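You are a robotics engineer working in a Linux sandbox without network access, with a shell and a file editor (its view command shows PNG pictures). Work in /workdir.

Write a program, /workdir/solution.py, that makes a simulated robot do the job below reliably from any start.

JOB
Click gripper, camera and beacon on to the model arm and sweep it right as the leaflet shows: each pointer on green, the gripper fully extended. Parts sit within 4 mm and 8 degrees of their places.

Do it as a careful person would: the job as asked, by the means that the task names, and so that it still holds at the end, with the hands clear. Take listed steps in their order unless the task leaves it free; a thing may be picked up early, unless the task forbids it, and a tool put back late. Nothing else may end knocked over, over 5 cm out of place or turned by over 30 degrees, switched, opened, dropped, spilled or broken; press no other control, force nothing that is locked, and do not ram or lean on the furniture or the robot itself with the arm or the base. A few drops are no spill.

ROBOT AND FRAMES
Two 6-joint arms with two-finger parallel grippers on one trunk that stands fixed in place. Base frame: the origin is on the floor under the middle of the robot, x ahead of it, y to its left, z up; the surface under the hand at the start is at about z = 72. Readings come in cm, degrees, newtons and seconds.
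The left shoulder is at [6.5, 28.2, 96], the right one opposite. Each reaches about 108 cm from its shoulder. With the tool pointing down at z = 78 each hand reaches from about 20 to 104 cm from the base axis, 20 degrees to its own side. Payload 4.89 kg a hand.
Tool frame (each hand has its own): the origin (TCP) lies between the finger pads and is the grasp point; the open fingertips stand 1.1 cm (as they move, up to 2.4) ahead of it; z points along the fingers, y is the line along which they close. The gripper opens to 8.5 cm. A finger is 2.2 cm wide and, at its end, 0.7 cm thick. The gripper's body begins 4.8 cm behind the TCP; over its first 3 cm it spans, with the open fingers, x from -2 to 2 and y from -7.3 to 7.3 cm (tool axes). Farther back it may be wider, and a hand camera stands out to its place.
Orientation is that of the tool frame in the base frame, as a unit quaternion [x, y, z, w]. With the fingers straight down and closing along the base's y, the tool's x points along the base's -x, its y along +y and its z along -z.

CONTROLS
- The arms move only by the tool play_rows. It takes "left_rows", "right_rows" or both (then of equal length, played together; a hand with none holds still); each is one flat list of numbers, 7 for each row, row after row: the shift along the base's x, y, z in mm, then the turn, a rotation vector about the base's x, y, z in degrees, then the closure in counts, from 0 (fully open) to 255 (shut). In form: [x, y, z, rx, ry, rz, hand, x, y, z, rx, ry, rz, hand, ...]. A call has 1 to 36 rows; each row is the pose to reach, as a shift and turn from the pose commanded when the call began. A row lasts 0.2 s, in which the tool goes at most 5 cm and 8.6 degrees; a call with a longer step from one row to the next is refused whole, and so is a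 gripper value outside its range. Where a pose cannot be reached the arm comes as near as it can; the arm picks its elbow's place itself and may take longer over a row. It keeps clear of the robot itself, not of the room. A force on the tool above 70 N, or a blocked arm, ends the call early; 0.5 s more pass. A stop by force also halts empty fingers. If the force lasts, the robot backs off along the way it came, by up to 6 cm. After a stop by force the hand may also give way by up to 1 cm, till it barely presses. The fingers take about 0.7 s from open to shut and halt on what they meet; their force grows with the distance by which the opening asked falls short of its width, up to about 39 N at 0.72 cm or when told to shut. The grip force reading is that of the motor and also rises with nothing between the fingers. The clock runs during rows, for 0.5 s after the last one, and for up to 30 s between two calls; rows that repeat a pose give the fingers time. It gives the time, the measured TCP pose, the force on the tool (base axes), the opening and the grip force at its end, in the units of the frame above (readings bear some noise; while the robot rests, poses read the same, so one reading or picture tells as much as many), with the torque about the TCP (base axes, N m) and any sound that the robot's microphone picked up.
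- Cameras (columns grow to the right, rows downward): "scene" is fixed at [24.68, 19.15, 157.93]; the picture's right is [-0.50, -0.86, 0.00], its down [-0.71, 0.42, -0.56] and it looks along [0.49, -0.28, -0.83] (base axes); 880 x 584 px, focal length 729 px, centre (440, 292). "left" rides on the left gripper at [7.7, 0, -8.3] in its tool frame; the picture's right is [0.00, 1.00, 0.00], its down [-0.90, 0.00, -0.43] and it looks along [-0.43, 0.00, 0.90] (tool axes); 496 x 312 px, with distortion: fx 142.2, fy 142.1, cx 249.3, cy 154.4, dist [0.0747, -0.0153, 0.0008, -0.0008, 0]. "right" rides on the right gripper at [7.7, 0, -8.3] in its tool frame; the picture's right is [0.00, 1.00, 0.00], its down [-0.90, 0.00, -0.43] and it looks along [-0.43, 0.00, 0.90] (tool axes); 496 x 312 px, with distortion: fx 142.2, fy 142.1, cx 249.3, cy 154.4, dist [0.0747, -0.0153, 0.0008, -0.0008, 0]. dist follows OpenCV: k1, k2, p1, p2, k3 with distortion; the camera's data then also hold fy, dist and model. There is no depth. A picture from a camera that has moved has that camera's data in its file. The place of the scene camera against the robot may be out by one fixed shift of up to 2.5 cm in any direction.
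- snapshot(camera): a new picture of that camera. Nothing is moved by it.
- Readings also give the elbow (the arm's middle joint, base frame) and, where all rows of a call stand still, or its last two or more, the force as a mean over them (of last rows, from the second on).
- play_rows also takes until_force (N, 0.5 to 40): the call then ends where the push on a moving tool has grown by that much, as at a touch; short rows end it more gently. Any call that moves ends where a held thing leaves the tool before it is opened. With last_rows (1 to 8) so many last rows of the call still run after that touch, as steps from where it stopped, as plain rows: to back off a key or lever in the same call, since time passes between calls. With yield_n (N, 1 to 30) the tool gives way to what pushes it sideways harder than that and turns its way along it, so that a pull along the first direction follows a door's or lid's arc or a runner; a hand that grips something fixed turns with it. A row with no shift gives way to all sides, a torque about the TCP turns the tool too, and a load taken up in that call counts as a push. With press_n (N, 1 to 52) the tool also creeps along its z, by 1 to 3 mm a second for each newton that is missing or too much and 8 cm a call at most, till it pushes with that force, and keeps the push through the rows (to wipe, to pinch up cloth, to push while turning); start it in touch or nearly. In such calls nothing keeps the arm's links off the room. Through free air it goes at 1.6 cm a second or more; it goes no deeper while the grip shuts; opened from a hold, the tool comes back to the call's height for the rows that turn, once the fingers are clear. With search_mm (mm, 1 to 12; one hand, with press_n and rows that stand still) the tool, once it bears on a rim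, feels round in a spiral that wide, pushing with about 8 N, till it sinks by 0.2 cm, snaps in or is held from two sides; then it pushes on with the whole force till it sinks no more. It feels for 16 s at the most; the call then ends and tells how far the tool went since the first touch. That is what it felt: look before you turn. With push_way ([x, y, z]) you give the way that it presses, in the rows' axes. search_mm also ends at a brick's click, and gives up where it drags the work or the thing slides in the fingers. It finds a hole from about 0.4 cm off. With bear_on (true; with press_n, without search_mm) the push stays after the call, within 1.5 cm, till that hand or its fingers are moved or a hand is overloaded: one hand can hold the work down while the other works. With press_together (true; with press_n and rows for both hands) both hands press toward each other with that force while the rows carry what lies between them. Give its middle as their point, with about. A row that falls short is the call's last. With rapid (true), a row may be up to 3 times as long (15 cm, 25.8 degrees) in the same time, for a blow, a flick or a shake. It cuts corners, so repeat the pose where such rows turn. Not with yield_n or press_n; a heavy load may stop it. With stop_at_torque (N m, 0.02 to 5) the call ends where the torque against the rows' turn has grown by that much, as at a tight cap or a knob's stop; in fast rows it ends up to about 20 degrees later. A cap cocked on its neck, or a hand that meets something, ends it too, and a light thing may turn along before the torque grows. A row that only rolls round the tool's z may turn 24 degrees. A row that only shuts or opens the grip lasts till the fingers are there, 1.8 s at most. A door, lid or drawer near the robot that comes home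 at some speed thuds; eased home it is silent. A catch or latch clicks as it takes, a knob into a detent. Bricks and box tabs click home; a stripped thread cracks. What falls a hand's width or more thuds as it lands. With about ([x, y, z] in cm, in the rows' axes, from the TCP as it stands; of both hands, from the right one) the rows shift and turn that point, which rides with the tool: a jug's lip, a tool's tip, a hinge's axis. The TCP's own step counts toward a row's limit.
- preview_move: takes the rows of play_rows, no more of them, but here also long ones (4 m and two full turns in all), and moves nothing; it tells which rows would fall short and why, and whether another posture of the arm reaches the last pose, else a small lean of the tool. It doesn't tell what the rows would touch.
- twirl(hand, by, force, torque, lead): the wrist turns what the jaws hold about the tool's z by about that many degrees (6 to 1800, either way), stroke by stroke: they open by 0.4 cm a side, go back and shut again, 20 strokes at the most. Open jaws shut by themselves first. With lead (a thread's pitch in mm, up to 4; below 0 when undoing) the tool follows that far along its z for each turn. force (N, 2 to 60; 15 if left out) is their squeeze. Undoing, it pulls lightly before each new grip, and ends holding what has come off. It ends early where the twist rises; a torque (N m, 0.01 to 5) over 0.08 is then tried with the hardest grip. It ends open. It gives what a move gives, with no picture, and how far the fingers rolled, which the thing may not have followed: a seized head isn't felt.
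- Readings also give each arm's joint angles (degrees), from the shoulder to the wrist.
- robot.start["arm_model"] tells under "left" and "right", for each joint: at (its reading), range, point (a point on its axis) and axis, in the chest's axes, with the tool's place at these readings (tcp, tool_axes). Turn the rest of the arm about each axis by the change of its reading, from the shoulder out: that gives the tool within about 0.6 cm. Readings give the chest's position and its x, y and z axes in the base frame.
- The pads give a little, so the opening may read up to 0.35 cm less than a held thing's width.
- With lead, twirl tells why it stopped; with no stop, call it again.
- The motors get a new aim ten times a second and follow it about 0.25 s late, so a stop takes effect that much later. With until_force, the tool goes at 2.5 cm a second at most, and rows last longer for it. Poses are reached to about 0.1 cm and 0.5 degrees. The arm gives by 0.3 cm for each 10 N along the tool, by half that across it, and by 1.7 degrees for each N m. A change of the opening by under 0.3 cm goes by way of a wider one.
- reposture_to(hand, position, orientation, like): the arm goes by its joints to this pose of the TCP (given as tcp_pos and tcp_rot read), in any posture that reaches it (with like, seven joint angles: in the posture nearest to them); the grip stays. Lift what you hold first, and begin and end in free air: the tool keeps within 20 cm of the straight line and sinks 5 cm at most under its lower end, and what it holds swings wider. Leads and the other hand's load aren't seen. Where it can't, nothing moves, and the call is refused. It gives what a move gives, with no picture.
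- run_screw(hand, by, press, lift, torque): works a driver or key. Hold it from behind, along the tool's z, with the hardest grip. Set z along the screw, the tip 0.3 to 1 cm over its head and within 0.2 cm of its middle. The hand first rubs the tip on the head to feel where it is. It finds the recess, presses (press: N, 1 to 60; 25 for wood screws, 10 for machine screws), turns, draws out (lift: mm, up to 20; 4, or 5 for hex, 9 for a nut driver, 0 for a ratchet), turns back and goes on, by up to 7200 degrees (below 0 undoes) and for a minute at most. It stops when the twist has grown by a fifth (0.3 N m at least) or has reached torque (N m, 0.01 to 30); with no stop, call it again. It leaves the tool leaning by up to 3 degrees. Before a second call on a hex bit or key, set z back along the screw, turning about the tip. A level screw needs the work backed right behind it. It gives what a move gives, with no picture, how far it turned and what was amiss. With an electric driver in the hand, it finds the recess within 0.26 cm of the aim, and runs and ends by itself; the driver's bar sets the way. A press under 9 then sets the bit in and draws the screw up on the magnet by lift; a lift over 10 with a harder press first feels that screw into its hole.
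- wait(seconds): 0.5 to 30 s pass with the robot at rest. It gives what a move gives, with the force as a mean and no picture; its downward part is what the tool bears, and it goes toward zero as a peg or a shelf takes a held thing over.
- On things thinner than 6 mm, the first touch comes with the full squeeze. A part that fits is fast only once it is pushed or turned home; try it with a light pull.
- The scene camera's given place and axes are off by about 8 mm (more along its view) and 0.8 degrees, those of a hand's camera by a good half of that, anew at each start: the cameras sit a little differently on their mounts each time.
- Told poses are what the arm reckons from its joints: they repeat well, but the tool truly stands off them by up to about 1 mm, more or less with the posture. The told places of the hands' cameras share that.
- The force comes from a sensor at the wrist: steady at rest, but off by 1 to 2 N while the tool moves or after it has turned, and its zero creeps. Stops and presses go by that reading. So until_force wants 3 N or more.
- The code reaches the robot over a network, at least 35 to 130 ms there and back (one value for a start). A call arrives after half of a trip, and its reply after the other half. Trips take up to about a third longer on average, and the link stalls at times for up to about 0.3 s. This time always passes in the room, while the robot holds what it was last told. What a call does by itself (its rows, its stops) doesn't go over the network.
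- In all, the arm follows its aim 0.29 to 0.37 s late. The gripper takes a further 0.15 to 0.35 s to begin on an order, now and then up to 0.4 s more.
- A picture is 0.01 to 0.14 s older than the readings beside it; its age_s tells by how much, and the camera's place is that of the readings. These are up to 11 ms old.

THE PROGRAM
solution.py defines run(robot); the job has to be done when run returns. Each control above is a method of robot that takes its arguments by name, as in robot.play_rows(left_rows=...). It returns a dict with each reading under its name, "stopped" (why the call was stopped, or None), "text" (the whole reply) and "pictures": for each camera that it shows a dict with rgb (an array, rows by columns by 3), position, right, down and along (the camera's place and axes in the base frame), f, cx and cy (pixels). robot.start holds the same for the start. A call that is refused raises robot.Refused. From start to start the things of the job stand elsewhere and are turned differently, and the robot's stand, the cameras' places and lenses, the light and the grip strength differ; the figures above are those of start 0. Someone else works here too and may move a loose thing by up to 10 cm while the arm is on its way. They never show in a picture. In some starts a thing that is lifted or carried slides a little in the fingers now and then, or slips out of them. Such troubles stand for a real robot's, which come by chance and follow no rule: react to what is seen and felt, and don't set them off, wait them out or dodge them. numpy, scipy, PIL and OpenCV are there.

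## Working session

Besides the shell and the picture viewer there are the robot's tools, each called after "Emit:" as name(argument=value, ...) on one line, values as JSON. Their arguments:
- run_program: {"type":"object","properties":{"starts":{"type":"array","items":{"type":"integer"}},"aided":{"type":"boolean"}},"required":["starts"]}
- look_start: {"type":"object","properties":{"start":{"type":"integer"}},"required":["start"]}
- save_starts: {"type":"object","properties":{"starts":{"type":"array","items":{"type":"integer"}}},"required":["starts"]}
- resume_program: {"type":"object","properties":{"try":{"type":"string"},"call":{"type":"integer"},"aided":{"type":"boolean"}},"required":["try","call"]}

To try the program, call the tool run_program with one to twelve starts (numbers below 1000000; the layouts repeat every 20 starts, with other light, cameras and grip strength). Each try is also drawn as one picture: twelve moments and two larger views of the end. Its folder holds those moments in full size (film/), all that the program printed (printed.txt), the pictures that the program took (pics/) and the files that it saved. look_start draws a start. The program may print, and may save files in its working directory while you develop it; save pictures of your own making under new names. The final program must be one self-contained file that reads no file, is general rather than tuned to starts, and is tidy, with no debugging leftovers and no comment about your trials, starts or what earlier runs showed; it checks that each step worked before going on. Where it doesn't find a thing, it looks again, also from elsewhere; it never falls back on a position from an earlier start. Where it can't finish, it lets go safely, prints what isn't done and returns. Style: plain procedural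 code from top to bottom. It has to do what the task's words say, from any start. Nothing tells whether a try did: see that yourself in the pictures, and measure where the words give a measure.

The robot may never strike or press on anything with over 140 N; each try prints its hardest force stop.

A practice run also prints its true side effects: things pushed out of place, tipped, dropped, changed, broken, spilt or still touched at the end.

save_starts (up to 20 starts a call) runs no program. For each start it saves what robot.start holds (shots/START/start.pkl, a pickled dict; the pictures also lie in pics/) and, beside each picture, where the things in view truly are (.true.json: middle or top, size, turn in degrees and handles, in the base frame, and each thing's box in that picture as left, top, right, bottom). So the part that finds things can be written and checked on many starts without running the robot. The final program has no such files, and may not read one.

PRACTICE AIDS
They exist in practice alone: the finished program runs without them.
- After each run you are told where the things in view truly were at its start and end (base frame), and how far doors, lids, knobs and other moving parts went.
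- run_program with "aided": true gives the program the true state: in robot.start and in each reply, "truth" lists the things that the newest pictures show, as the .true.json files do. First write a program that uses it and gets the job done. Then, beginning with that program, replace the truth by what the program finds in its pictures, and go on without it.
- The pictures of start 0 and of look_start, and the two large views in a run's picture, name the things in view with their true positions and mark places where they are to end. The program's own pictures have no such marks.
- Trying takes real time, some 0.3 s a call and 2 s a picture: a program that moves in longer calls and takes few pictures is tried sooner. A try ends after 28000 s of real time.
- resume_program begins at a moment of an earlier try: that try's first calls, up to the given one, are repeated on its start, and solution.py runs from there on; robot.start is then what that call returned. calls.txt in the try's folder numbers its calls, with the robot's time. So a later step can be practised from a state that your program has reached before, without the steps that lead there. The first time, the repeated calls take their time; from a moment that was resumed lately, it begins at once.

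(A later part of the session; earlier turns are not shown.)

```bash
cd /workdir/w; cat src/90_steps.py
```

```text
# ---------------------------------------------------------------- clicking parts on

def open_fingers(cell, hand):
    work_fingers(cell, hand, min(max(hand.opening, 2) + SPARE, FULLY_OPEN))


def draw_back(cell, hand):
    hand.held = None
    move(cell, hand, hand.aim @ frame(-Z * STANDOFF), 0.8)


def let_go(cell, hand):
    open_fingers(cell, hand)
    draw_back(cell, hand)


def holding(cell, hand):
    """Whether the part is still between the fingers; if it is not, it is taken to lie somewhere below."""
    if hand.held and hand.opening < 0.6:
        cell.loose[hand.held] = frame((hand.tool @ hand.hold)[:3, 3] * [1, 1, 0] + Z * cell.table)
        cell.matches.pop(hand.held, None)
        hand.held = None
    return hand.held is not None


def still_there(cell, name):
    """Checks and refines a loose part's frame in one more picture. After a failure it is taken to be hidden, not gone."""
    pose, match = fit_part(cell, name, cell.loose[name], [snapshot(cell, cell.hand)], (0.1, 0.1, 0.05, 0.5, 0.5, 2), (3, 2, 1.5))
    if match > ROUGH_MATCH:
        cell.loose[name] = pose
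    return match > ROUGH_MATCH or cell.failures > 0


def pick_up(cell, name, plan):
    """Takes a part and lifts it. False if it was not where it had been, or was not caught as planned."""
    hand, part = plan.hand, PARTS[name]
    work_fingers(cell, hand, plan.width + SPARE)
    if not (travel(cell, hand, cell.loose[name] @ plan.grasp @ frame(-Z * STANDOFF)) and still_there(cell, name)):
        return False
    standoff = hand.aim
    if move(cell, hand, cell.loose[name] @ plan.grasp, 0.5, until_force=6) and still_there(cell, name):
        work_fingers(cell, hand, 0)
        if part.symmetry > 90 and abs(hand.opening - part.widths[0] - part.widths[90] + plan.width - 0.03) < 0.1:
            cell.loose[name] = cell.loose[name] @ spin(Z, 90)
        elif -0.2 < hand.opening - plan.width < 0.3:
            off = (inv(hand.tool) @ cell.loose.pop(name) - inv(plan.grasp)) @ np.r_[Z * part.middle, 1]
            hand.held, hand.hold = name, frame(off[:3] * [1, 0, 1]) @ inv(plan.grasp)
            move(cell, hand, frame(Z * 3.5) @ hand.aim, 0.5)
            return holding(cell, hand)
        work_fingers(cell, hand, plan.width + SPARE)
    move(cell, hand, standoff, 0.8)
    return False


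def bring_over(cell, hand, place, height):
    """Carries the held part to a height over a place and measures its hold there. Returns the view, or None."""
    for _ in range(3):
        if holding(cell, hand) and travel(cell, hand, place @ frame(Z * height) @ inv(hand.hold)) and holding(cell, hand):
            view = snapshot(cell, hand)
            fit_hold(cell, hand, view)
            return view
    holding(cell, hand)
    return None


def within_reach(cell, hand, pose):
    """Whether the hand can put the part down at a frame as it now holds it, and open there."""
    tool, solids = pose @ inv(hand.hold), obstacles(cell)
    return (np.isfinite(strain(hand.arm, raised(tool, way_out(pose)))).all()
            and clearance(hand.arm, tool, hand_balls(round(hand.opening, 1)), solids) > 0.05
            and clearance(hand.arm, backed(tool), hand_balls(round(hand.opening + SPARE, 1)), solids).min() > 0.1)


def set_down(cell, hand, pose):
    """Stands the held part on the table. False if it is still held."""
    name = hand.held
    if within_reach(cell, hand, pose) and travel(cell, hand, frame(Z * 3.5) @ pose @ inv(hand.hold)) and holding(cell, hand):
        fit_hold(cell, hand, snapshot(cell, hand))
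        move(cell, hand, frame(-Z * 0.1) @ pose @ inv(hand.hold), 0.3, until_force=5)
        if holding(cell, hand):
            cell.loose[name] = hand.tool @ hand.hold
            let_go(cell, hand)
    return not holding(cell, hand)


def put_away(cell, hand):
    """Stands whatever the hand holds on a free spot of the table."""
    if holding(cell, hand):
        for spot, yaw in product(free_spots(cell, hand.held), range(0, 360, 30)):
            if set_down(cell, hand, frame(spot, Z * yaw)):
                return
        raise Stuck(f"there is no room to put the {hand.held} down")


def shift_part(cell, name):
    """Takes a part that rests awkwardly and lays it where it is easily seen and reached. False if no hand gets at it."""
    plan = plan_shifting(cell, name)
    if not plan:
        return False
    hand = plan.hand
    use(cell, hand)
    work_fingers(cell, hand, plan.width + SPARE)
    if travel(cell, hand, plan.grasp @ frame(-Z * STANDOFF)):
        if not move(cell, hand, plan.grasp, 0.5, until_force=6):
            move(cell, hand, hand.aim @ frame(-Z * 0.5))
        work_fingers(cell, hand, 0)
        if hand.opening > 0.6:
            hand.held, hand.hold = name, inv(hand.tool) @ cell.loose.pop(name)
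            move(cell, hand, frame(Z * 3.5) @ hand.aim, 0.5)
            set_down(cell, hand, plan.target)
        else:
            let_go(cell, hand)
    cell.matches.pop(name, None)
    return True


def fetch_from_under(cell, name):
    """Swings or lifts the model's arm to get at a part under it, and takes the arm back again."""
    if not plan_shifting(supposing(cell, base=frame(-Z * 60) @ cell.base), name):
        raise Stuck(f"the {name} is out of reach")
    before = cell.joints
    for joint in ("turret", "shoulder"):
        set_joint(cell, joint, ASIDE)
        locate(cell, name)
        fetched = shift_part(cell, name)
        put_away(cell, cell.hand)
        set_joint(cell, joint, before)
        if fetched:
            return
    raise Stuck(f"no hand can get at the {name}")


def push_home(cell, hand, home, way):
    """Pushes the part along its seat's axis, never far ahead of where it has got, and gives way to the seat's rim.

    Returns how far short of its seat it came to a halt."""
    at_rest, stalls, free = hand.force, 0, True
    short = dot(hand.tool[:3, 3] - home[:3, 3], way)
    while free and stalls < 4 and short > -0.5 and holding(cell, hand):
        free = move(cell, hand, frame(way * (short - 0.35 - 0.07 * stalls)) @ home, 0.12)
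        if cell.latched[hand.held]:
            return 0.0
        before, short = short, dot(hand.tool[:3, 3] - home[:3, 3], way)
        stalls = stalls + 1 if before - short < 0.06 else 0
        aside = np.cross(way, np.cross(hand.force - at_rest, way))
        home = frame(unit(aside) * np.clip(0.04 * (norm(aside) - 1.2), 0, 0.1)) @ home
    return short if holding(cell, hand) else np.inf


def leave_latched(cell, hand, way):
    """Lets go of a part that has sunk into its seat. If it is not latched then, it is gripped and pushed anew."""
    name = hand.held
    for tries_left in (2, 1, 0):
        grip = frame(way * 0.1) @ hand.tool
        open_fingers(cell, hand)
        if cell.latched[name] or not (hand.held and tries_left):
            break
        move(cell, hand, grip, 0.2)
        work_fingers(cell, hand, 0)
        push_home(cell, hand, frame(-way * 0.2) @ grip, way)
    draw_back(cell, hand)


def seating_pose(cell, hand, place):
    """The tool frame that puts the held part at a place, leaning a little if the hand needs the room. None if it finds none."""
    for lean in (0, 1.5, -1.5, 3, -3, 4.5, -4.5):
        pose = place @ spin(hand.hold[1, :3], lean)
        if within_reach(cell, hand, pose):
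            return pose @ inv(hand.hold)
    return None


def insert(cell, hand, plan):
    """Lines the held part up with its seat by sight, pushes it on and lets go. False if it does not go on."""
    name, depth = hand.held, PARTS[hand.held].depth
    cell.latched[name] = False

    def place(nudge=(0, 0)):
        return seat_of(cell, name) @ frame((*nudge, 0)) @ plan.turn

    view = bring_over(cell, hand, place(), depth + 2.5)
    if view and not fit_model(cell, [view], 0.1, (4, 3, 2, 1.5), ROUGH_MATCH):
        look_at_model(cell)
        view = bring_over(cell, hand, place(), depth + 2.5)
    if not view:
        return False
    way = place()[:3, 2]
    for nudge in ((0, 0), (0, 0), (0, 0.18), (0, -0.18), (0.18, 0), (-0.18, 0)):
        home = seating_pose(cell, hand, place())
        if home is None or abs(hand.opening - plan.width) > 0.35:
            break
        move(cell, hand, frame(way * (depth + 0.55)) @ home, 0.4)
        if not holding(cell, hand):
            break
        view = snapshot(cell, hand)
        fit_hold(cell, hand, view)
        if not fit_model(cell, [view], 0.06, (3, 2, 1.5), ROUGH_MATCH):
            break
        home, way = seating_pose(cell, hand, place(nudge)), place()[:3, 2]
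        if home is not None:
            move(cell, hand, frame(way * (depth + 0.2)) @ home, 0.2)
            if push_home(cell, hand, home, way) < 0.25:
                leave_latched(cell, hand, way)
                return True
            move(cell, hand, frame(way * (depth + 0.8)) @ home, 0.3)
    move(cell, hand, frame(way * 2) @ hand.aim, 0.5)
    return False


def check_seat(cell, name, views):
    """Measures a part on its seat. It is booked as seated if it has latched and sits true, or else as loose."""
    cell.seated = [other for other in cell.seated if other != name]
    seat = seat_of(cell, name)
    pose, match = fit_part(cell, name, seat, views, (0.2, 0.2, 0.3, 4, 4, 4), (4, 3, 2, 1.5))
    shift, turn = difference(seat, pose)
    if cell.latched[name] and match > ROUGH_MATCH and norm(shift) < 0.3 and norm(turn) < 7:
        cell.seated.append(name)
    else:
        cell.loose[name] = pose if match > MATCH else frame(seat[:3, 3] * [1, 1, 0] + Z * cell.table)
        cell.matches[name] = match


def fold_up(cell):
    """Brings the model's arm back on to its stops, where it does not give way to a push."""
    for joint in ("shoulder", "wrist", "elbow"):
        set_joint(cell, joint, PACKED)


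def is_on(cell, name):
    return name in cell.seated and cell.latched[name]


def mind_parts(cell):
    """Breaks the work off if a seated part has been heard to come off."""
    for name in cell.seated:
        if not cell.latched[name]:
            check_seat(cell, name, look(cell, carry(seat_of(cell, name), Z * 1.5), 17, 3))
            raise Stuck(f"the {name} has come off")


def click_on(cell, name):
    """Takes a part to its seat; one that cannot go there as it rests is first stood or laid elsewhere."""
    missed = 0
    for attempt in range(16):
        mind_parts(cell)
        if PARTS[name].link:
            fold_up(cell)
        cell.failures = missed + attempt // 4
        locate(cell, name)
        exact = cell.matches[name] > (MATCH if attempt < 4 else FAIR_MATCH) and missed < 3
        direct = exact and plan_seating(cell, name, cell.loose[name])
        plan = direct or exact and plan_standing(cell, name)
        if not plan:
            if not shift_part(cell, name):
                fetch_from_under(cell, name)
            missed = 0
        else:
            use(cell, plan.hand)
            if not pick_up(cell, name, plan):
                missed += 1
            elif not direct:
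                set_down(cell, plan.hand, plan.target @ plan.turn)
            elif insert(cell, plan.hand, plan):
                cell.seated.append(name)
                views = look(cell, carry(seat_of(cell, name), Z * 1.5), 16, 3, [snapshot(cell, plan.hand)])
                check_seat(cell, name, look_at_model(cell, views))
                if is_on(cell, name):
                    return
            else:
                missed += holding(cell, plan.hand)
        put_away(cell, cell.hand)
    raise Stuck(f"the {name} does not click on")


def part_order(cell):
    """The parts as listed, unless the gripper would bar the way to the camera's seat."""
    if plan_seating(supposing(cell, seated=["gripper"]), "camera", seat_of(cell, "camera")):
        return list(PARTS)
    return ["camera", "gripper", "beacon"]


# ---------------------------------------------------------------- setting joints

def joint_is_set(cell, joint, goal=GOAL):
    return (abs(cell.joints - goal) < TOLERANCE)[JOINTS.index(joint)]


def lead(cell, plan, end):
    """Pinches the link and leads it to a setting of the joints, as long as it follows easily."""
    hand, at_rest = plan.hand, plan.hand.force
    work_fingers(cell, hand, 0)
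    settings = np.linspace(cell.joints, end, int(np.max(abs(end - cell.joints) / PACE)) + 2)[1:]
    for stretch in np.array_split(settings, len(settings) // 10 + 1):
        if abs(hand.opening - plan.width) > 0.4 or norm(hand.force - at_rest) > 30:
            return
        if not follow(cell, hand, [link_frames(cell.base, joints)[plan.link] @ plan.grasp for joints in stretch]):
            return
        cell.joints = stretch[-1]


def stroke(cell, joint, plan):
    """Takes a link along its joint's path; a turret that has strayed from its mark is drawn back on the way."""
    hand = plan.hand

    def grasp():
        return link_frames(cell.base, cell.joints)[plan.link] @ plan.grasp

    work_fingers(cell, hand, plan.width + SPARE)
    if not (travel(cell, hand, grasp() @ frame(-Z * STANDOFF))
            and fit_model(cell, [snapshot(cell, hand)], 0.08, (3, 2, 1.5), ROUGH_MATCH)):
        return
    standoff, end = hand.aim, cell.joints.copy()
    if abs(end[0] - GOAL[0]) < 10:
        end[0] = GOAL[0]
    end[JOINTS.index(joint)] = plan.end
    if move(cell, hand, grasp(), 0.5, until_force=6):
        lead(cell, plan, end)
        let_go(cell, hand)
    else:
        move(cell, hand, standoff, 0.8)


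def set_joint(cell, joint, goal=GOAL):
    """Moves a joint until it is seen at its goal. The slide is drawn against its stop even if it looks extended."""
    for attempt in range(6):
        mind_parts(cell)
        if joint_is_set(cell, joint, goal) and (attempt or joint != "slide"):
            return
        cell.failures = max(attempt - 1, 0)
        plan = plan_stroke(cell, joint, goal[JOINTS.index(joint)])
        use(cell, plan.hand)
        stroke(cell, joint, plan)
        look_at_model(cell, count=3)
    if not joint_is_set(cell, joint, goal):
        raise Stuck(f"the {joint} does not come to its mark")


# ---------------------------------------------------------------- the job

def inspect(cell):
    """Measures every joint and every seated part anew."""
    for name in list(cell.seated):
        views = look(cell, carry(seat_of(cell, name), Z * 1.5), 17, 2)
        check_seat(cell, name, look_at_model(cell, views))
    look_at_model(cell, count=4)


def undone(cell):
    return ([f"the {name} is not clicked on" for name in PARTS if not is_on(cell, name)]
            + [f"the {joint} is not set" for joint in LEAFLET_ORDER if not joint_is_set(cell, joint)])


def work(cell):
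    """Clicks on the parts that are not on yet, and then sets the joints."""
    take_stock(cell)
    for name in part_order(cell):
        if not is_on(cell, name):
            click_on(cell, name)
    for joint in LEAFLET_ORDER:
        set_joint(cell, joint)
    inspect(cell)


def clear_hands(cell):
    for hand in cell.hands.values():
        put_away(cell, hand)
        park(cell, hand)


def run(robot):
    cell = begin(robot)
    for _ in range(5):
        for stage in (work, clear_hands):
            try:
                stage(cell)
            except (Stuck, robot.Refused) as trouble:
                print("Stopped:", trouble)
        if not undone(cell):
            print("Done.")
            return
    print("Not done:", "; ".join(undone(cell)))
```

```bash
cd /workdir/w; cat src/20_things.py src/40_arms.py src/50_moves.py; cat build.py
```

```text
# ---------------------------------------------------------------- the model arm, its parts and the robot's hand

def dial(width):
    return [disc("grey", width - 0.05, 1.56), disc("blue", width, (0.78, 1.69)), disc("blue", width, (-1.69, -0.78)),
            disc("white", width - 0.21, (-1.72, -1.69)), disc("red", 0.78, (-1.93, -1.69))]


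def mirrored(body):
    return [body, solid(body.colour, body.points * [-1, -1, 1])]


UPPER_TUBE, FOREARM_TUBE = rod("grey", 2.3, (0, 9.5)), rod("grey", 2.13, (0, 8.5))
BARREL, COLLAR = post("grey", 2.1, (0, 3.77)), post("green", 2.38, (3.8, 4.82))
# The solids of base, turret, upper arm, forearm, wrist and slide, each in its link's frame.
LINKS = [
    [block("grey", (-8, 7), (-29.5, 7.5), (0, 1.2)), block("white", 10, (-28, -15.85), (1.2, 17.85)),
     disc("black", 5.75, (-5.2, -4), (-21.55, 9.43)), post("grey", 6.8, (1.2, 1.8)), post("blue", 4.69, (1.8, 6)),
     post("black", 2.33, (1.2, 2.2), (-4.8, 4.5)),
     *[post("black", 0.9, (1.2, 1.38), screw) for screw in product((-7.11, 6.12), (6.59, -28.64))]],
    [post("grey", 4.98, (6, 7.35)), *mirrored(block("blue", (0.77, 1.6), 2.2, (7.35, 10.5)))],
    [*dial(4.27), UPPER_TUBE],
    [*dial(3.88), FOREARM_TUBE],
    [*dial(3.51), BARREL, block("black", 2.1, (1.95, 4.04), (1.71, 2.59)), block("black", 2.1, (0.8, 1.95), (1.71, 1.98))],
    [COLLAR, post("grey", 1.2, (0.7, 3.8)), block("grey", 0.9, 0.9, (4.8, 5.6))],
]
# Coloured spots by which the model is first found: colour, link, place.
LANDMARKS = [("blue", 0, (0, 0, 4)), ("black", 0, (-4.8, 4.5, 2)), ("black", 0, (-5.2, -21.55, 9.43)),
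             ("blue", 2, (0, 0, 0)), ("blue", 3, (0, 0, 0)), ("blue", 4, (0, 0, 0)), ("green", 5, (0, 0, 4.4))]
# Joint k carries link k + 1.
JOINTS = ["turret", "shoulder", "elbow", "wrist", "slide"]
# The joints as the model comes packed, where they uncover the table under its arm, and with the pointers on green.
PACKED = np.array([-45.0, 0.0, 0.0, 90.0, 0.0])
ASIDE = np.array([-14.0, 83.0, 0.0, 90.0, 0.0])
GOAL = np.array([0.0, 105.0, 45.0, 45.0, 3.0])
TOLERANCE = np.array([3.2, 3.2, 3.2, 3.2, 0.2])
# How far a joint is led in one row, and how far past its goal, since hand and arm give a little.
PACE = np.array([2.0, 2.0, 2.0, 2.0, 0.15])
OVERRUN = np.array([0.3, 0.7, 2.5, 4.5, 0.65])
LEAFLET_ORDER = ["turret", "elbow", "wrist", "shoulder", "slide"]

# A part's frame lies in its foot. It is pinched between two heights (band) of faces so wide (face), with the pads
# set off sideways by one of its shifts and no lower than its floor; widths gives its width for each roll of the
# hand. It goes on to its seat by depth, and fits there again after each turn by symmetry.
PARTS = {
    "gripper": SimpleNamespace(
        solids=[block("black", 2.15, 2.15, (0, 1)), block("black", 2.15, 2.96, (1, 2.22), 0.14),
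                *mirrored(block("white", 1, (0.9, 1.33), (2.12, 4.4), 0.07)),
                *mirrored(block("black", 0.82, (0.79, 0.9), (3.3, 4.3)))],
        colour="black", middle=1.4, band=(1.0, 2.22), floor=0.4, widths={0: 2.96, 90: 2.15, 180: 2.96, 270: 2.15},
        face=1.9, shifts=(0,), symmetry=180, link=5, seat=frame((0, 0, 4.8)), depth=0.8),
    "camera": SimpleNamespace(
        solids=[block("black", 1, 1, (0, 0.62)), block("yellow", 2.17, 1.95, (0.62, 2.8), 0.14),
                post("black", 1.46, (2.8, 3.78))],
        colour="yellow", middle=1.8, band=(0.62, 2.8), floor=0.4, widths={0: 1.95, 90: 2.17, 180: 1.95, 270: 2.17},
        face=1.9, shifts=(0, -0.25, 0.25, -0.45, 0.45, -0.7, 0.7), symmetry=180, link=4, seat=frame((0, 3, 2)), depth=0.6),
    "beacon": SimpleNamespace(
        solids=[post("black", 1.25, (0, 1)), post("black", 2.33, (1, 1.6)), dome("orange", 2.13, (1.6, 3.85))],
        colour="orange", middle=2.6, band=(1.62, 2.8), floor=1.62, widths=dict.fromkeys(range(0, 360, 30), 2.13),
        face=0.3, shifts=(0,), symmetry=30, link=0, seat=frame((-4.8, 4.5, 1.2)), depth=1.0),
}
# The leaflet leans back from its lower edge, which lies along y.
LEAFLET_WIDTH, LEAFLET_TOP = 42.0, np.array([13.5, 0.0, 26.5])
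# The hand's widest opening, how much wider than a thing it opens, and from how far it closes in on it.
FULLY_OPEN, SPARE, STANDOFF = 8.5, 1.6, 5.0
# Fingers that stay this high over a part's foot clear its seat and the block in which it may stand.
HIGH_FLOOR = 1.35


def link_frames(base, joints):
    turret = base @ spin(Z, joints[0])
    upper = turret @ frame((0, 0, 10.5), X * joints[1])
    fore = upper @ frame((0, 9.5, 0), X * joints[2])
    wrist = fore @ frame((0, 8.5, 0), X * (joints[3] - 90))
    return np.array([base, turret, upper, fore, wrist, wrist @ frame(Z * joints[4])])


def corners_of(name):
    return np.vstack([s.points for s in PARTS[name].solids])


def fingertip(opening):
    """How far the fingertips stand ahead of the TCP."""
    return 1.1 + 0.93 * (np.sqrt(5.715 ** 2 - (opening / 2 - 0.5) ** 2) - 4.31)


@lru_cache(maxsize=None)
def hand_solids(opening):
    """Pads, fingers, palm and boxes of the hand in the tool frame."""
    tip, side = fingertip(opening), opening / 2
    linkage = [(side + 0.2, tip - 3.8), (side + 3.2, tip - 4.3), (7.3, -7.5), (6.5, -9.5), (0.7, -8)]
    return [*mirrored(block("black", 2.2, (side, side + 0.7), (tip - 3.75, tip))),
            *mirrored(block("hand", 1.5, (side + 0.7, side + 1.6), (tip - 3.9, tip - 0.6))),
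            *mirrored(solid("hand", [(x, y, z) for x in (-1.95, 1.95) for y, z in linkage])),
            block("hand", 4, 7.4, (-8, -4.8)), block("hand", (-5.2, -3), 4, (-12.3, -8))]


@lru_cache(maxsize=None)
def hand_balls(opening):
    """The hand as rows of x, y, z and radius, with a margin on all but the fingers."""
    balls = [(0, 0, z, 4.8) for z in (-11, -15, -19)] + [(x, 0, -9.8, 3.4) for x in (4.5, 8.2)]
    for body, margin in zip(hand_solids(opening), (0, 0, 0, 0, 0.05, 0.05, 0.4, 0.6)):
        points = np.vstack([np.linspace(a, b, int(norm(b - a) / 0.6) + 2) for a, b in combinations(body.points, 2)])
        points = points[np.argsort(-norm(points - body.centre, axis=1))]
        points = points[np.unique((points / (0.6 + 6 * min(margin, 0.15))).round(), axis=0, return_index=True)[1]]
        balls += [(*point, margin) for point in points]
    return np.array(balls)


# ---------------------------------------------------------------- the robot's reach and clearance

def measure_arm(start, side):
    """The link lengths of one of the robot's arms."""
    model = start["arm_model"][side]
    foot, shoulder, _, elbow, knuckle, bent, flange = np.array(model["point"])
    across, link = np.array(model["axis"][1]), np.array(model["axis"][5])
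    wrist = bent + link * dot(flange - bent, link)
    return SimpleNamespace(foot=foot + start["chest position"], upper=norm(np.cross(elbow - shoulder, across)),
                           fore=norm(np.cross(knuckle - elbow, across)), offset=dot(bent - foot, across),
                           link=norm(wrist - bent), hand=norm(model["tcp"] - wrist))


def posture(arm, tools):
    """The arm's heading, rise, bend, pitch, swing and roll (radians) for tool frames; out of reach it has no bend."""
    along = tools[..., :3, 2]
    wrist = tools[..., :3, 3] - arm.hand * along - arm.foot
    aside = np.clip(arm.offset / norm(wrist[..., :2], axis=-1), -1, 1)
    heading = np.arctan2(wrist[..., 1], wrist[..., 0]) - np.arcsin(aside)
    ahead = np.cos(heading)[..., None] * X + np.sin(heading)[..., None] * Y
    side = np.cross(Z, ahead)
    link = unit(np.cross(along, side))
    knuckle = wrist - arm.link * link - arm.offset * side
    stretch = (dot(knuckle, knuckle) - arm.upper ** 2 - arm.fore ** 2) / (2 * arm.upper * arm.fore)
    bend = np.arccos(np.clip(stretch, -1, 1))
    rise = (np.arctan2(knuckle[..., 2], dot(knuckle, ahead))
            + np.arctan2(arm.fore * np.sin(bend), arm.upper + arm.fore * np.cos(bend)))
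    return np.stack([heading, rise, bend, np.arctan2(link[..., 2], dot(link, ahead)),
                     np.arcsin(np.clip(dot(along, side), -1, 1)),
                     np.arctan2(dot(tools[..., :3, 1], link), -dot(tools[..., :3, 0], link))], -1)


def skeleton(arm, angles):
    """The tool frames of postures, and points along the forearm and wrist."""
    heading, rise, bend, pitch, swing, roll = np.moveaxis(angles, -1, 0)[..., None]
    ahead = np.cos(heading) * X + np.sin(heading) * Y
    side = np.cross(Z, ahead)
    elbow = arm.foot + arm.upper * (np.cos(rise) * ahead + np.sin(rise) * Z)
    knuckle = elbow + arm.fore * (np.cos(rise - bend) * ahead + np.sin(rise - bend) * Z)
    link = np.cos(pitch) * ahead + np.sin(pitch) * Z
    bent = knuckle + arm.offset * side
    wrist = bent + arm.link * link
    along = np.cos(swing) * np.cross(side, link) + np.sin(swing) * side
    closing = np.sin(roll) * link + np.cos(roll) * np.cross(link, along)
    tools = np.broadcast_to(np.eye(4), angles.shape[:-1] + (4, 4)).copy()
    tools[..., :3, :] = np.stack([np.cross(closing, along), closing, along, wrist + arm.hand * along], -1)
    bones = [np.linspace(elbow, knuckle, 7), np.linspace(knuckle, bent, 3), np.linspace(bent, wrist + 2 * link, 3)]
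    return tools, np.moveaxis(np.concatenate(bones), 0, -2)


def strain(arm, tools):
    """How awkward tool frames are for the arm; infinite where it cannot hold them."""
    _, _, bend, pitch, swing, roll = np.moveaxis(np.degrees(posture(arm, tools)), -1, 0)
    loads = np.maximum([(34 - bend) / 19, (bend - 135) / 20, (abs(swing) - 35) / 30, (abs(roll) - 135) / 33,
                        (pitch - 45) / 40, (-pitch - 20) / 35], 0)
    return np.where((loads <= 1).all(0), (loads ** 2).sum(0), np.inf)


def least_gap(points, radii, solids):
    """The least distance, up to 4 cm, from each set of balls to the solids."""
    flat, radii = points.reshape(-1, 3), np.broadcast_to(radii, points.shape[:-1]).ravel()
    gaps, squares, limit = np.full(len(flat), 4.0), dot(flat, flat), radii + 4
    low, high = flat.min(0), flat.max(0)
    for body in solids:
        if norm(body.centre - np.clip(body.centre, low, high)) < body.radius + limit.max():
            near = np.flatnonzero(squares - 2 * flat @ body.centre + body.centre @ body.centre < (body.radius + limit) ** 2)
            outside = (body.planes[:, :3] @ flat[near].T + body.planes[:, 3:]).max(0)
            gaps[near] = np.minimum(gaps[near], outside - radii[near])
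    return gaps.reshape(points.shape[:-1]).min(-1)


def clearance(arm, tools, balls, solids):
    """The least distance from the solids to the arm and the balls that ride on the tool, for each tool frame."""
    tools = np.asarray(tools)
    points = balls[:, :3] @ tools[..., :3, :3].swapaxes(-1, -2) + tools[..., None, :3, 3]
    bones = skeleton(arm, posture(arm, tools))[1]
    return np.minimum(least_gap(points, balls[:, 3], solids), least_gap(bones, 6.8, solids))


def model_solids(cell, without=()):
    """The solids of each link with the parts that sit on it."""
    links = [list(solids) for solids in LINKS]
    for name in cell.seated:
        links[PARTS[name].link] += placed([(PARTS[name].seat, PARTS[name].solids)])
    return [[s for s in solids if not any(s is other for other in without)] for solids in links]


def seat_of(cell, name):
    return link_frames(cell.base, cell.joints)[PARTS[name].link] @ PARTS[name].seat


def loose_solids(cell, but=None):
    return placed([(pose, PARTS[name].solids) for name, pose in cell.loose.items() if name != but])


def standing_model(cell, without=()):
    return [] if cell.base is None else placed(zip(link_frames(cell.base, cell.joints), model_solids(cell, without)))


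def room(cell):
    """The table, the leaflet, and the space far to either side of the model, of which nothing is known."""
    out = [block("table", (15, 150), 240, (cell.table - 20, cell.table))] + cell.leaflet
    if cell.base is not None:
        out += placed([(frame(cell.base[:3, 3]), [block("table", (-30, 80), y, (0, 120)) for y in ((76, 150), (-150, -76))])])
    return out


def obstacles(cell, but=None):
    """Everything that stands in the way, but for one loose part."""
    return room(cell) + loose_solids(cell, but) + standing_model(cell)


# ---------------------------------------------------------------- moving

def take_readings(cell, reply):
    cell.reply = reply
    for side, hand in cell.hands.items():
        hand.tool = frame(reply[side + "_tcp_pos"], Rotation.from_quat(reply[side + "_tcp_rot"]).as_rotvec(degrees=True))
        hand.opening, hand.force = reply[side + "_opening"], np.array(reply[side + "_ft_force"])


def listen(cell, hand):
    """A snap tells that a free part has latched, a pop that a latched one has come off: the held or the nearest one."""
    for sound in str(cell.reply.get("heard")).split(", "):
        names = [name for name in PARTS if sound == ("pop" if cell.latched[name] else "snap")]
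        if names and cell.base is not None:
            name = min(names, key=lambda name: (name != hand.held, norm((seat_of(cell, name) - hand.tool)[:3, 3])))
            cell.latched[name] = sound == "snap"


def follow(cell, hand, tools, **options):
    """Plays tool frames as rows and rests on the last one. False if the move was stopped."""
    tools = list(tools) + [tools[-1]]
    for first in range(0, len(tools), 26):
        stretch = tools[first:first + 26]
        rows = [float(value) for shift, turn in (difference(hand.aim, tool) for tool in stretch)
                for value in (*shift * 10, *turn, hand.closure)]
        take_readings(cell, cell.robot.play_rows(**{hand.side + "_rows": rows}, **options))
        listen(cell, hand)
        if cell.reply["stopped"]:
            hand.aim = hand.tool
            return False
        hand.aim = stretch[-1]
    return True


def move(cell, hand, goal, step=1.0, **options):
    return follow(cell, hand, straight(hand.aim, goal, step), **options)


def set_opening(hand, opening):
    """The fingers go to this opening with the next move."""
    hand.closure = int(np.clip((8.53 - opening) / 0.0336, 0, 255))


def work_fingers(cell, hand, opening):
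    set_opening(hand, opening)
    follow(cell, hand, [hand.aim] * 3)


def arrived(hand):
    """Whether the tool stands where it was sent; if it does not, its aim is taken from where it stands."""
    shift, turn = difference(hand.tool, hand.aim)
    if norm(shift) < 0.25 and norm(turn) < 1.2:
        return True
    hand.aim = hand.tool
    return False


def swept(arm, start, end):
    """Tool frames one row apart along the arm's joint motion between two frames, eased at both ends."""
    fine = np.linspace(posture(arm, start), posture(arm, end), 60)
    steps = np.diff(skeleton(arm, fine)[0], axis=0)
    rows = np.maximum(norm(steps[:, :3, 3], axis=1) / 2.6, norm(steps[:, :3, :3], axis=(1, 2)) / 0.13)
    gone = np.r_[0, np.cumsum(rows + 1e-9)]
    speed = np.arange(int(gone[-1]) + 3)
    speed = np.minimum(np.minimum(speed + 1, speed[::-1] + 1), 3)
    marks = np.cumsum(speed) / speed.sum() * gone[-1]
    return skeleton(arm, np.array([np.interp(marks, gone, column) for column in fine.T]).T)[0]


def load_balls(hand):
    """The hand's balls at its wider opening, with the part that it holds."""
    balls = hand_balls(round(max(hand.opening, 8.53 - 0.0336 * hand.closure), 1))
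    if hand.held:
        points = carry(hand.hold, corners_of(hand.held))
        balls = np.vstack([balls, np.c_[points, np.full(len(points), 0.1)]])
    return balls


def detour(cell, arm, ends, is_clear):
    """Stops on a clear way between two tool frames, or None.

    From both ends ways grow by steps back along the fingers, upward and aside, until two of them can be joined."""
    ways = [[[end]] for end in ends]
    for turn in range(500):
        own, others = ways[turn % 2], ways[1 - turn % 2]
        stem = max((own[k] for k in cell.random.integers(len(own), size=2)), key=lambda stops: norm(stops[-1] - stops[0]))
        back, up, ahead, aside = cell.random.normal(0, cell.random.uniform(1, min(4 + turn / 5, 10)), 4)
        step = np.array([ahead, aside, 0]) * min(turn / 30, 1) + Z * abs(up)
        tip = frame(step) @ stem[-1] @ frame(-Z * max(back, 0), cell.random.normal(0, turn / 50, 3))
        if np.isfinite(strain(arm, tip)) and is_clear(stem[-1], tip):
            own.append(stem + [tip])
            for other in sorted(others, key=lambda stops: norm(stops[-1] - tip) - stops[-1][2, 3])[:2]:
                if is_clear(tip, other[-1]):
                    return (stem + [tip] + other[::-1])[::1 - 2 * (turn % 2)]
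    return None


def tightened(arm, stops, is_clear):
    """The stops of a way, each left out or drawn toward the line between its neighbours where that keeps it clear."""
    for share in (1, 0.5, 0.5, 0.25, 1):
        for k in range(len(stops) - 2, 0, -1):
            before, here, after = posture(arm, np.array(stops[k - 1:k + 2]))
            legs = [stops[k - 1], stops[k + 1]]
            if share < 1:
                part = norm(here - before) / (norm(here - before) + norm(after - here))
                legs.insert(1, skeleton(arm, here + share * (before + part * (after - before) - here))[0])
            if all(is_clear(*leg) for leg in zip(legs, legs[1:])):
                stops = stops[:k - 1] + legs + stops[k + 2:]
    return stops


def route(cell, hand, goal, margin):
    """The rows of a way to the goal that keeps clear of everything, or None."""
    solids, balls = obstacles(cell) + hand.neighbour, load_balls(hand)
    ends = np.array([hand.aim, goal])
    tight = clearance(hand.arm, ends, balls, solids)
    if tight[1] < margin or posture(hand.arm, goal)[2] == 0:
        return None

    def is_clear(first, second):
        tools = swept(hand.arm, first, second)
        away = norm(tools[:, None, :3, 3] - ends[:, :3, 3], axis=-1)
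        needed = np.minimum((np.minimum(0.6 * tight, tight - 0.25) + 0.15 * away).min(1), 2.2)
        return (clearance(hand.arm, tools, balls, solids) > needed).all()

    stops = list(ends) if is_clear(*ends) else detour(cell, hand.arm, ends, is_clear)
    if stops is None:
        return None
    stops = tightened(hand.arm, stops, is_clear)
    return [tool for leg in zip(stops, stops[1:]) for tool in swept(hand.arm, *leg)]


def travel(cell, hand, goal, margin=0.1):
    """Goes through free air to a goal with at least this much room. False if there is no way, or the move was stopped."""
    tools = route(cell, hand, goal, margin)
    if tools is None or not follow(cell, hand, tools):
        return False
    return arrived(hand) or (norm(goal - hand.aim) < 2 and move(cell, hand, goal) and arrived(hand))


def park(cell, hand):
    if norm(hand.aim - hand.home) > 1 and not any(travel(cell, hand, hand.home) for _ in range(2)):
        raise Stuck(f"the {hand.side} hand finds no way back")


import glob,sys
s=''.join(open(f).read() for f in sorted(glob.glob('/workdir/w/src/*.py')))
mode=sys.argv[1] if len(sys.argv)>1 else 'dev'
RES=''
HAR=''
if mode.startswith('slide'):
    c=mode[5:].split(',')
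    HAR='    import harness; harness.install(globals(), rec, %s)\n'%(dict(zip(('gripper','camera','beacon'),map(int,c))) if c[0] else None)
if len(sys.argv)>2:
    RES=f'''    devrun.resume(globals(), {sys.argv[2]}, {sys.argv[3]})
'''
if mode!='final':
    s+=f'''

_run = run
def run(robot):
    import sys, traceback
    sys.path.insert(0, '/workdir/w')
    import devrun, hooks
    rec = devrun.Rec(robot); hooks.install(globals(), rec, {mode=='dev'}, {int(mode[4:] or 1) if mode.startswith('drop') else 0})
{RES}{HAR}    try: _run(rec)
    except Exception: traceback.print_exc(file=sys.stdout)
'''
open('/workdir/solution.py','w').write(s); print(len(s.splitlines()))
```

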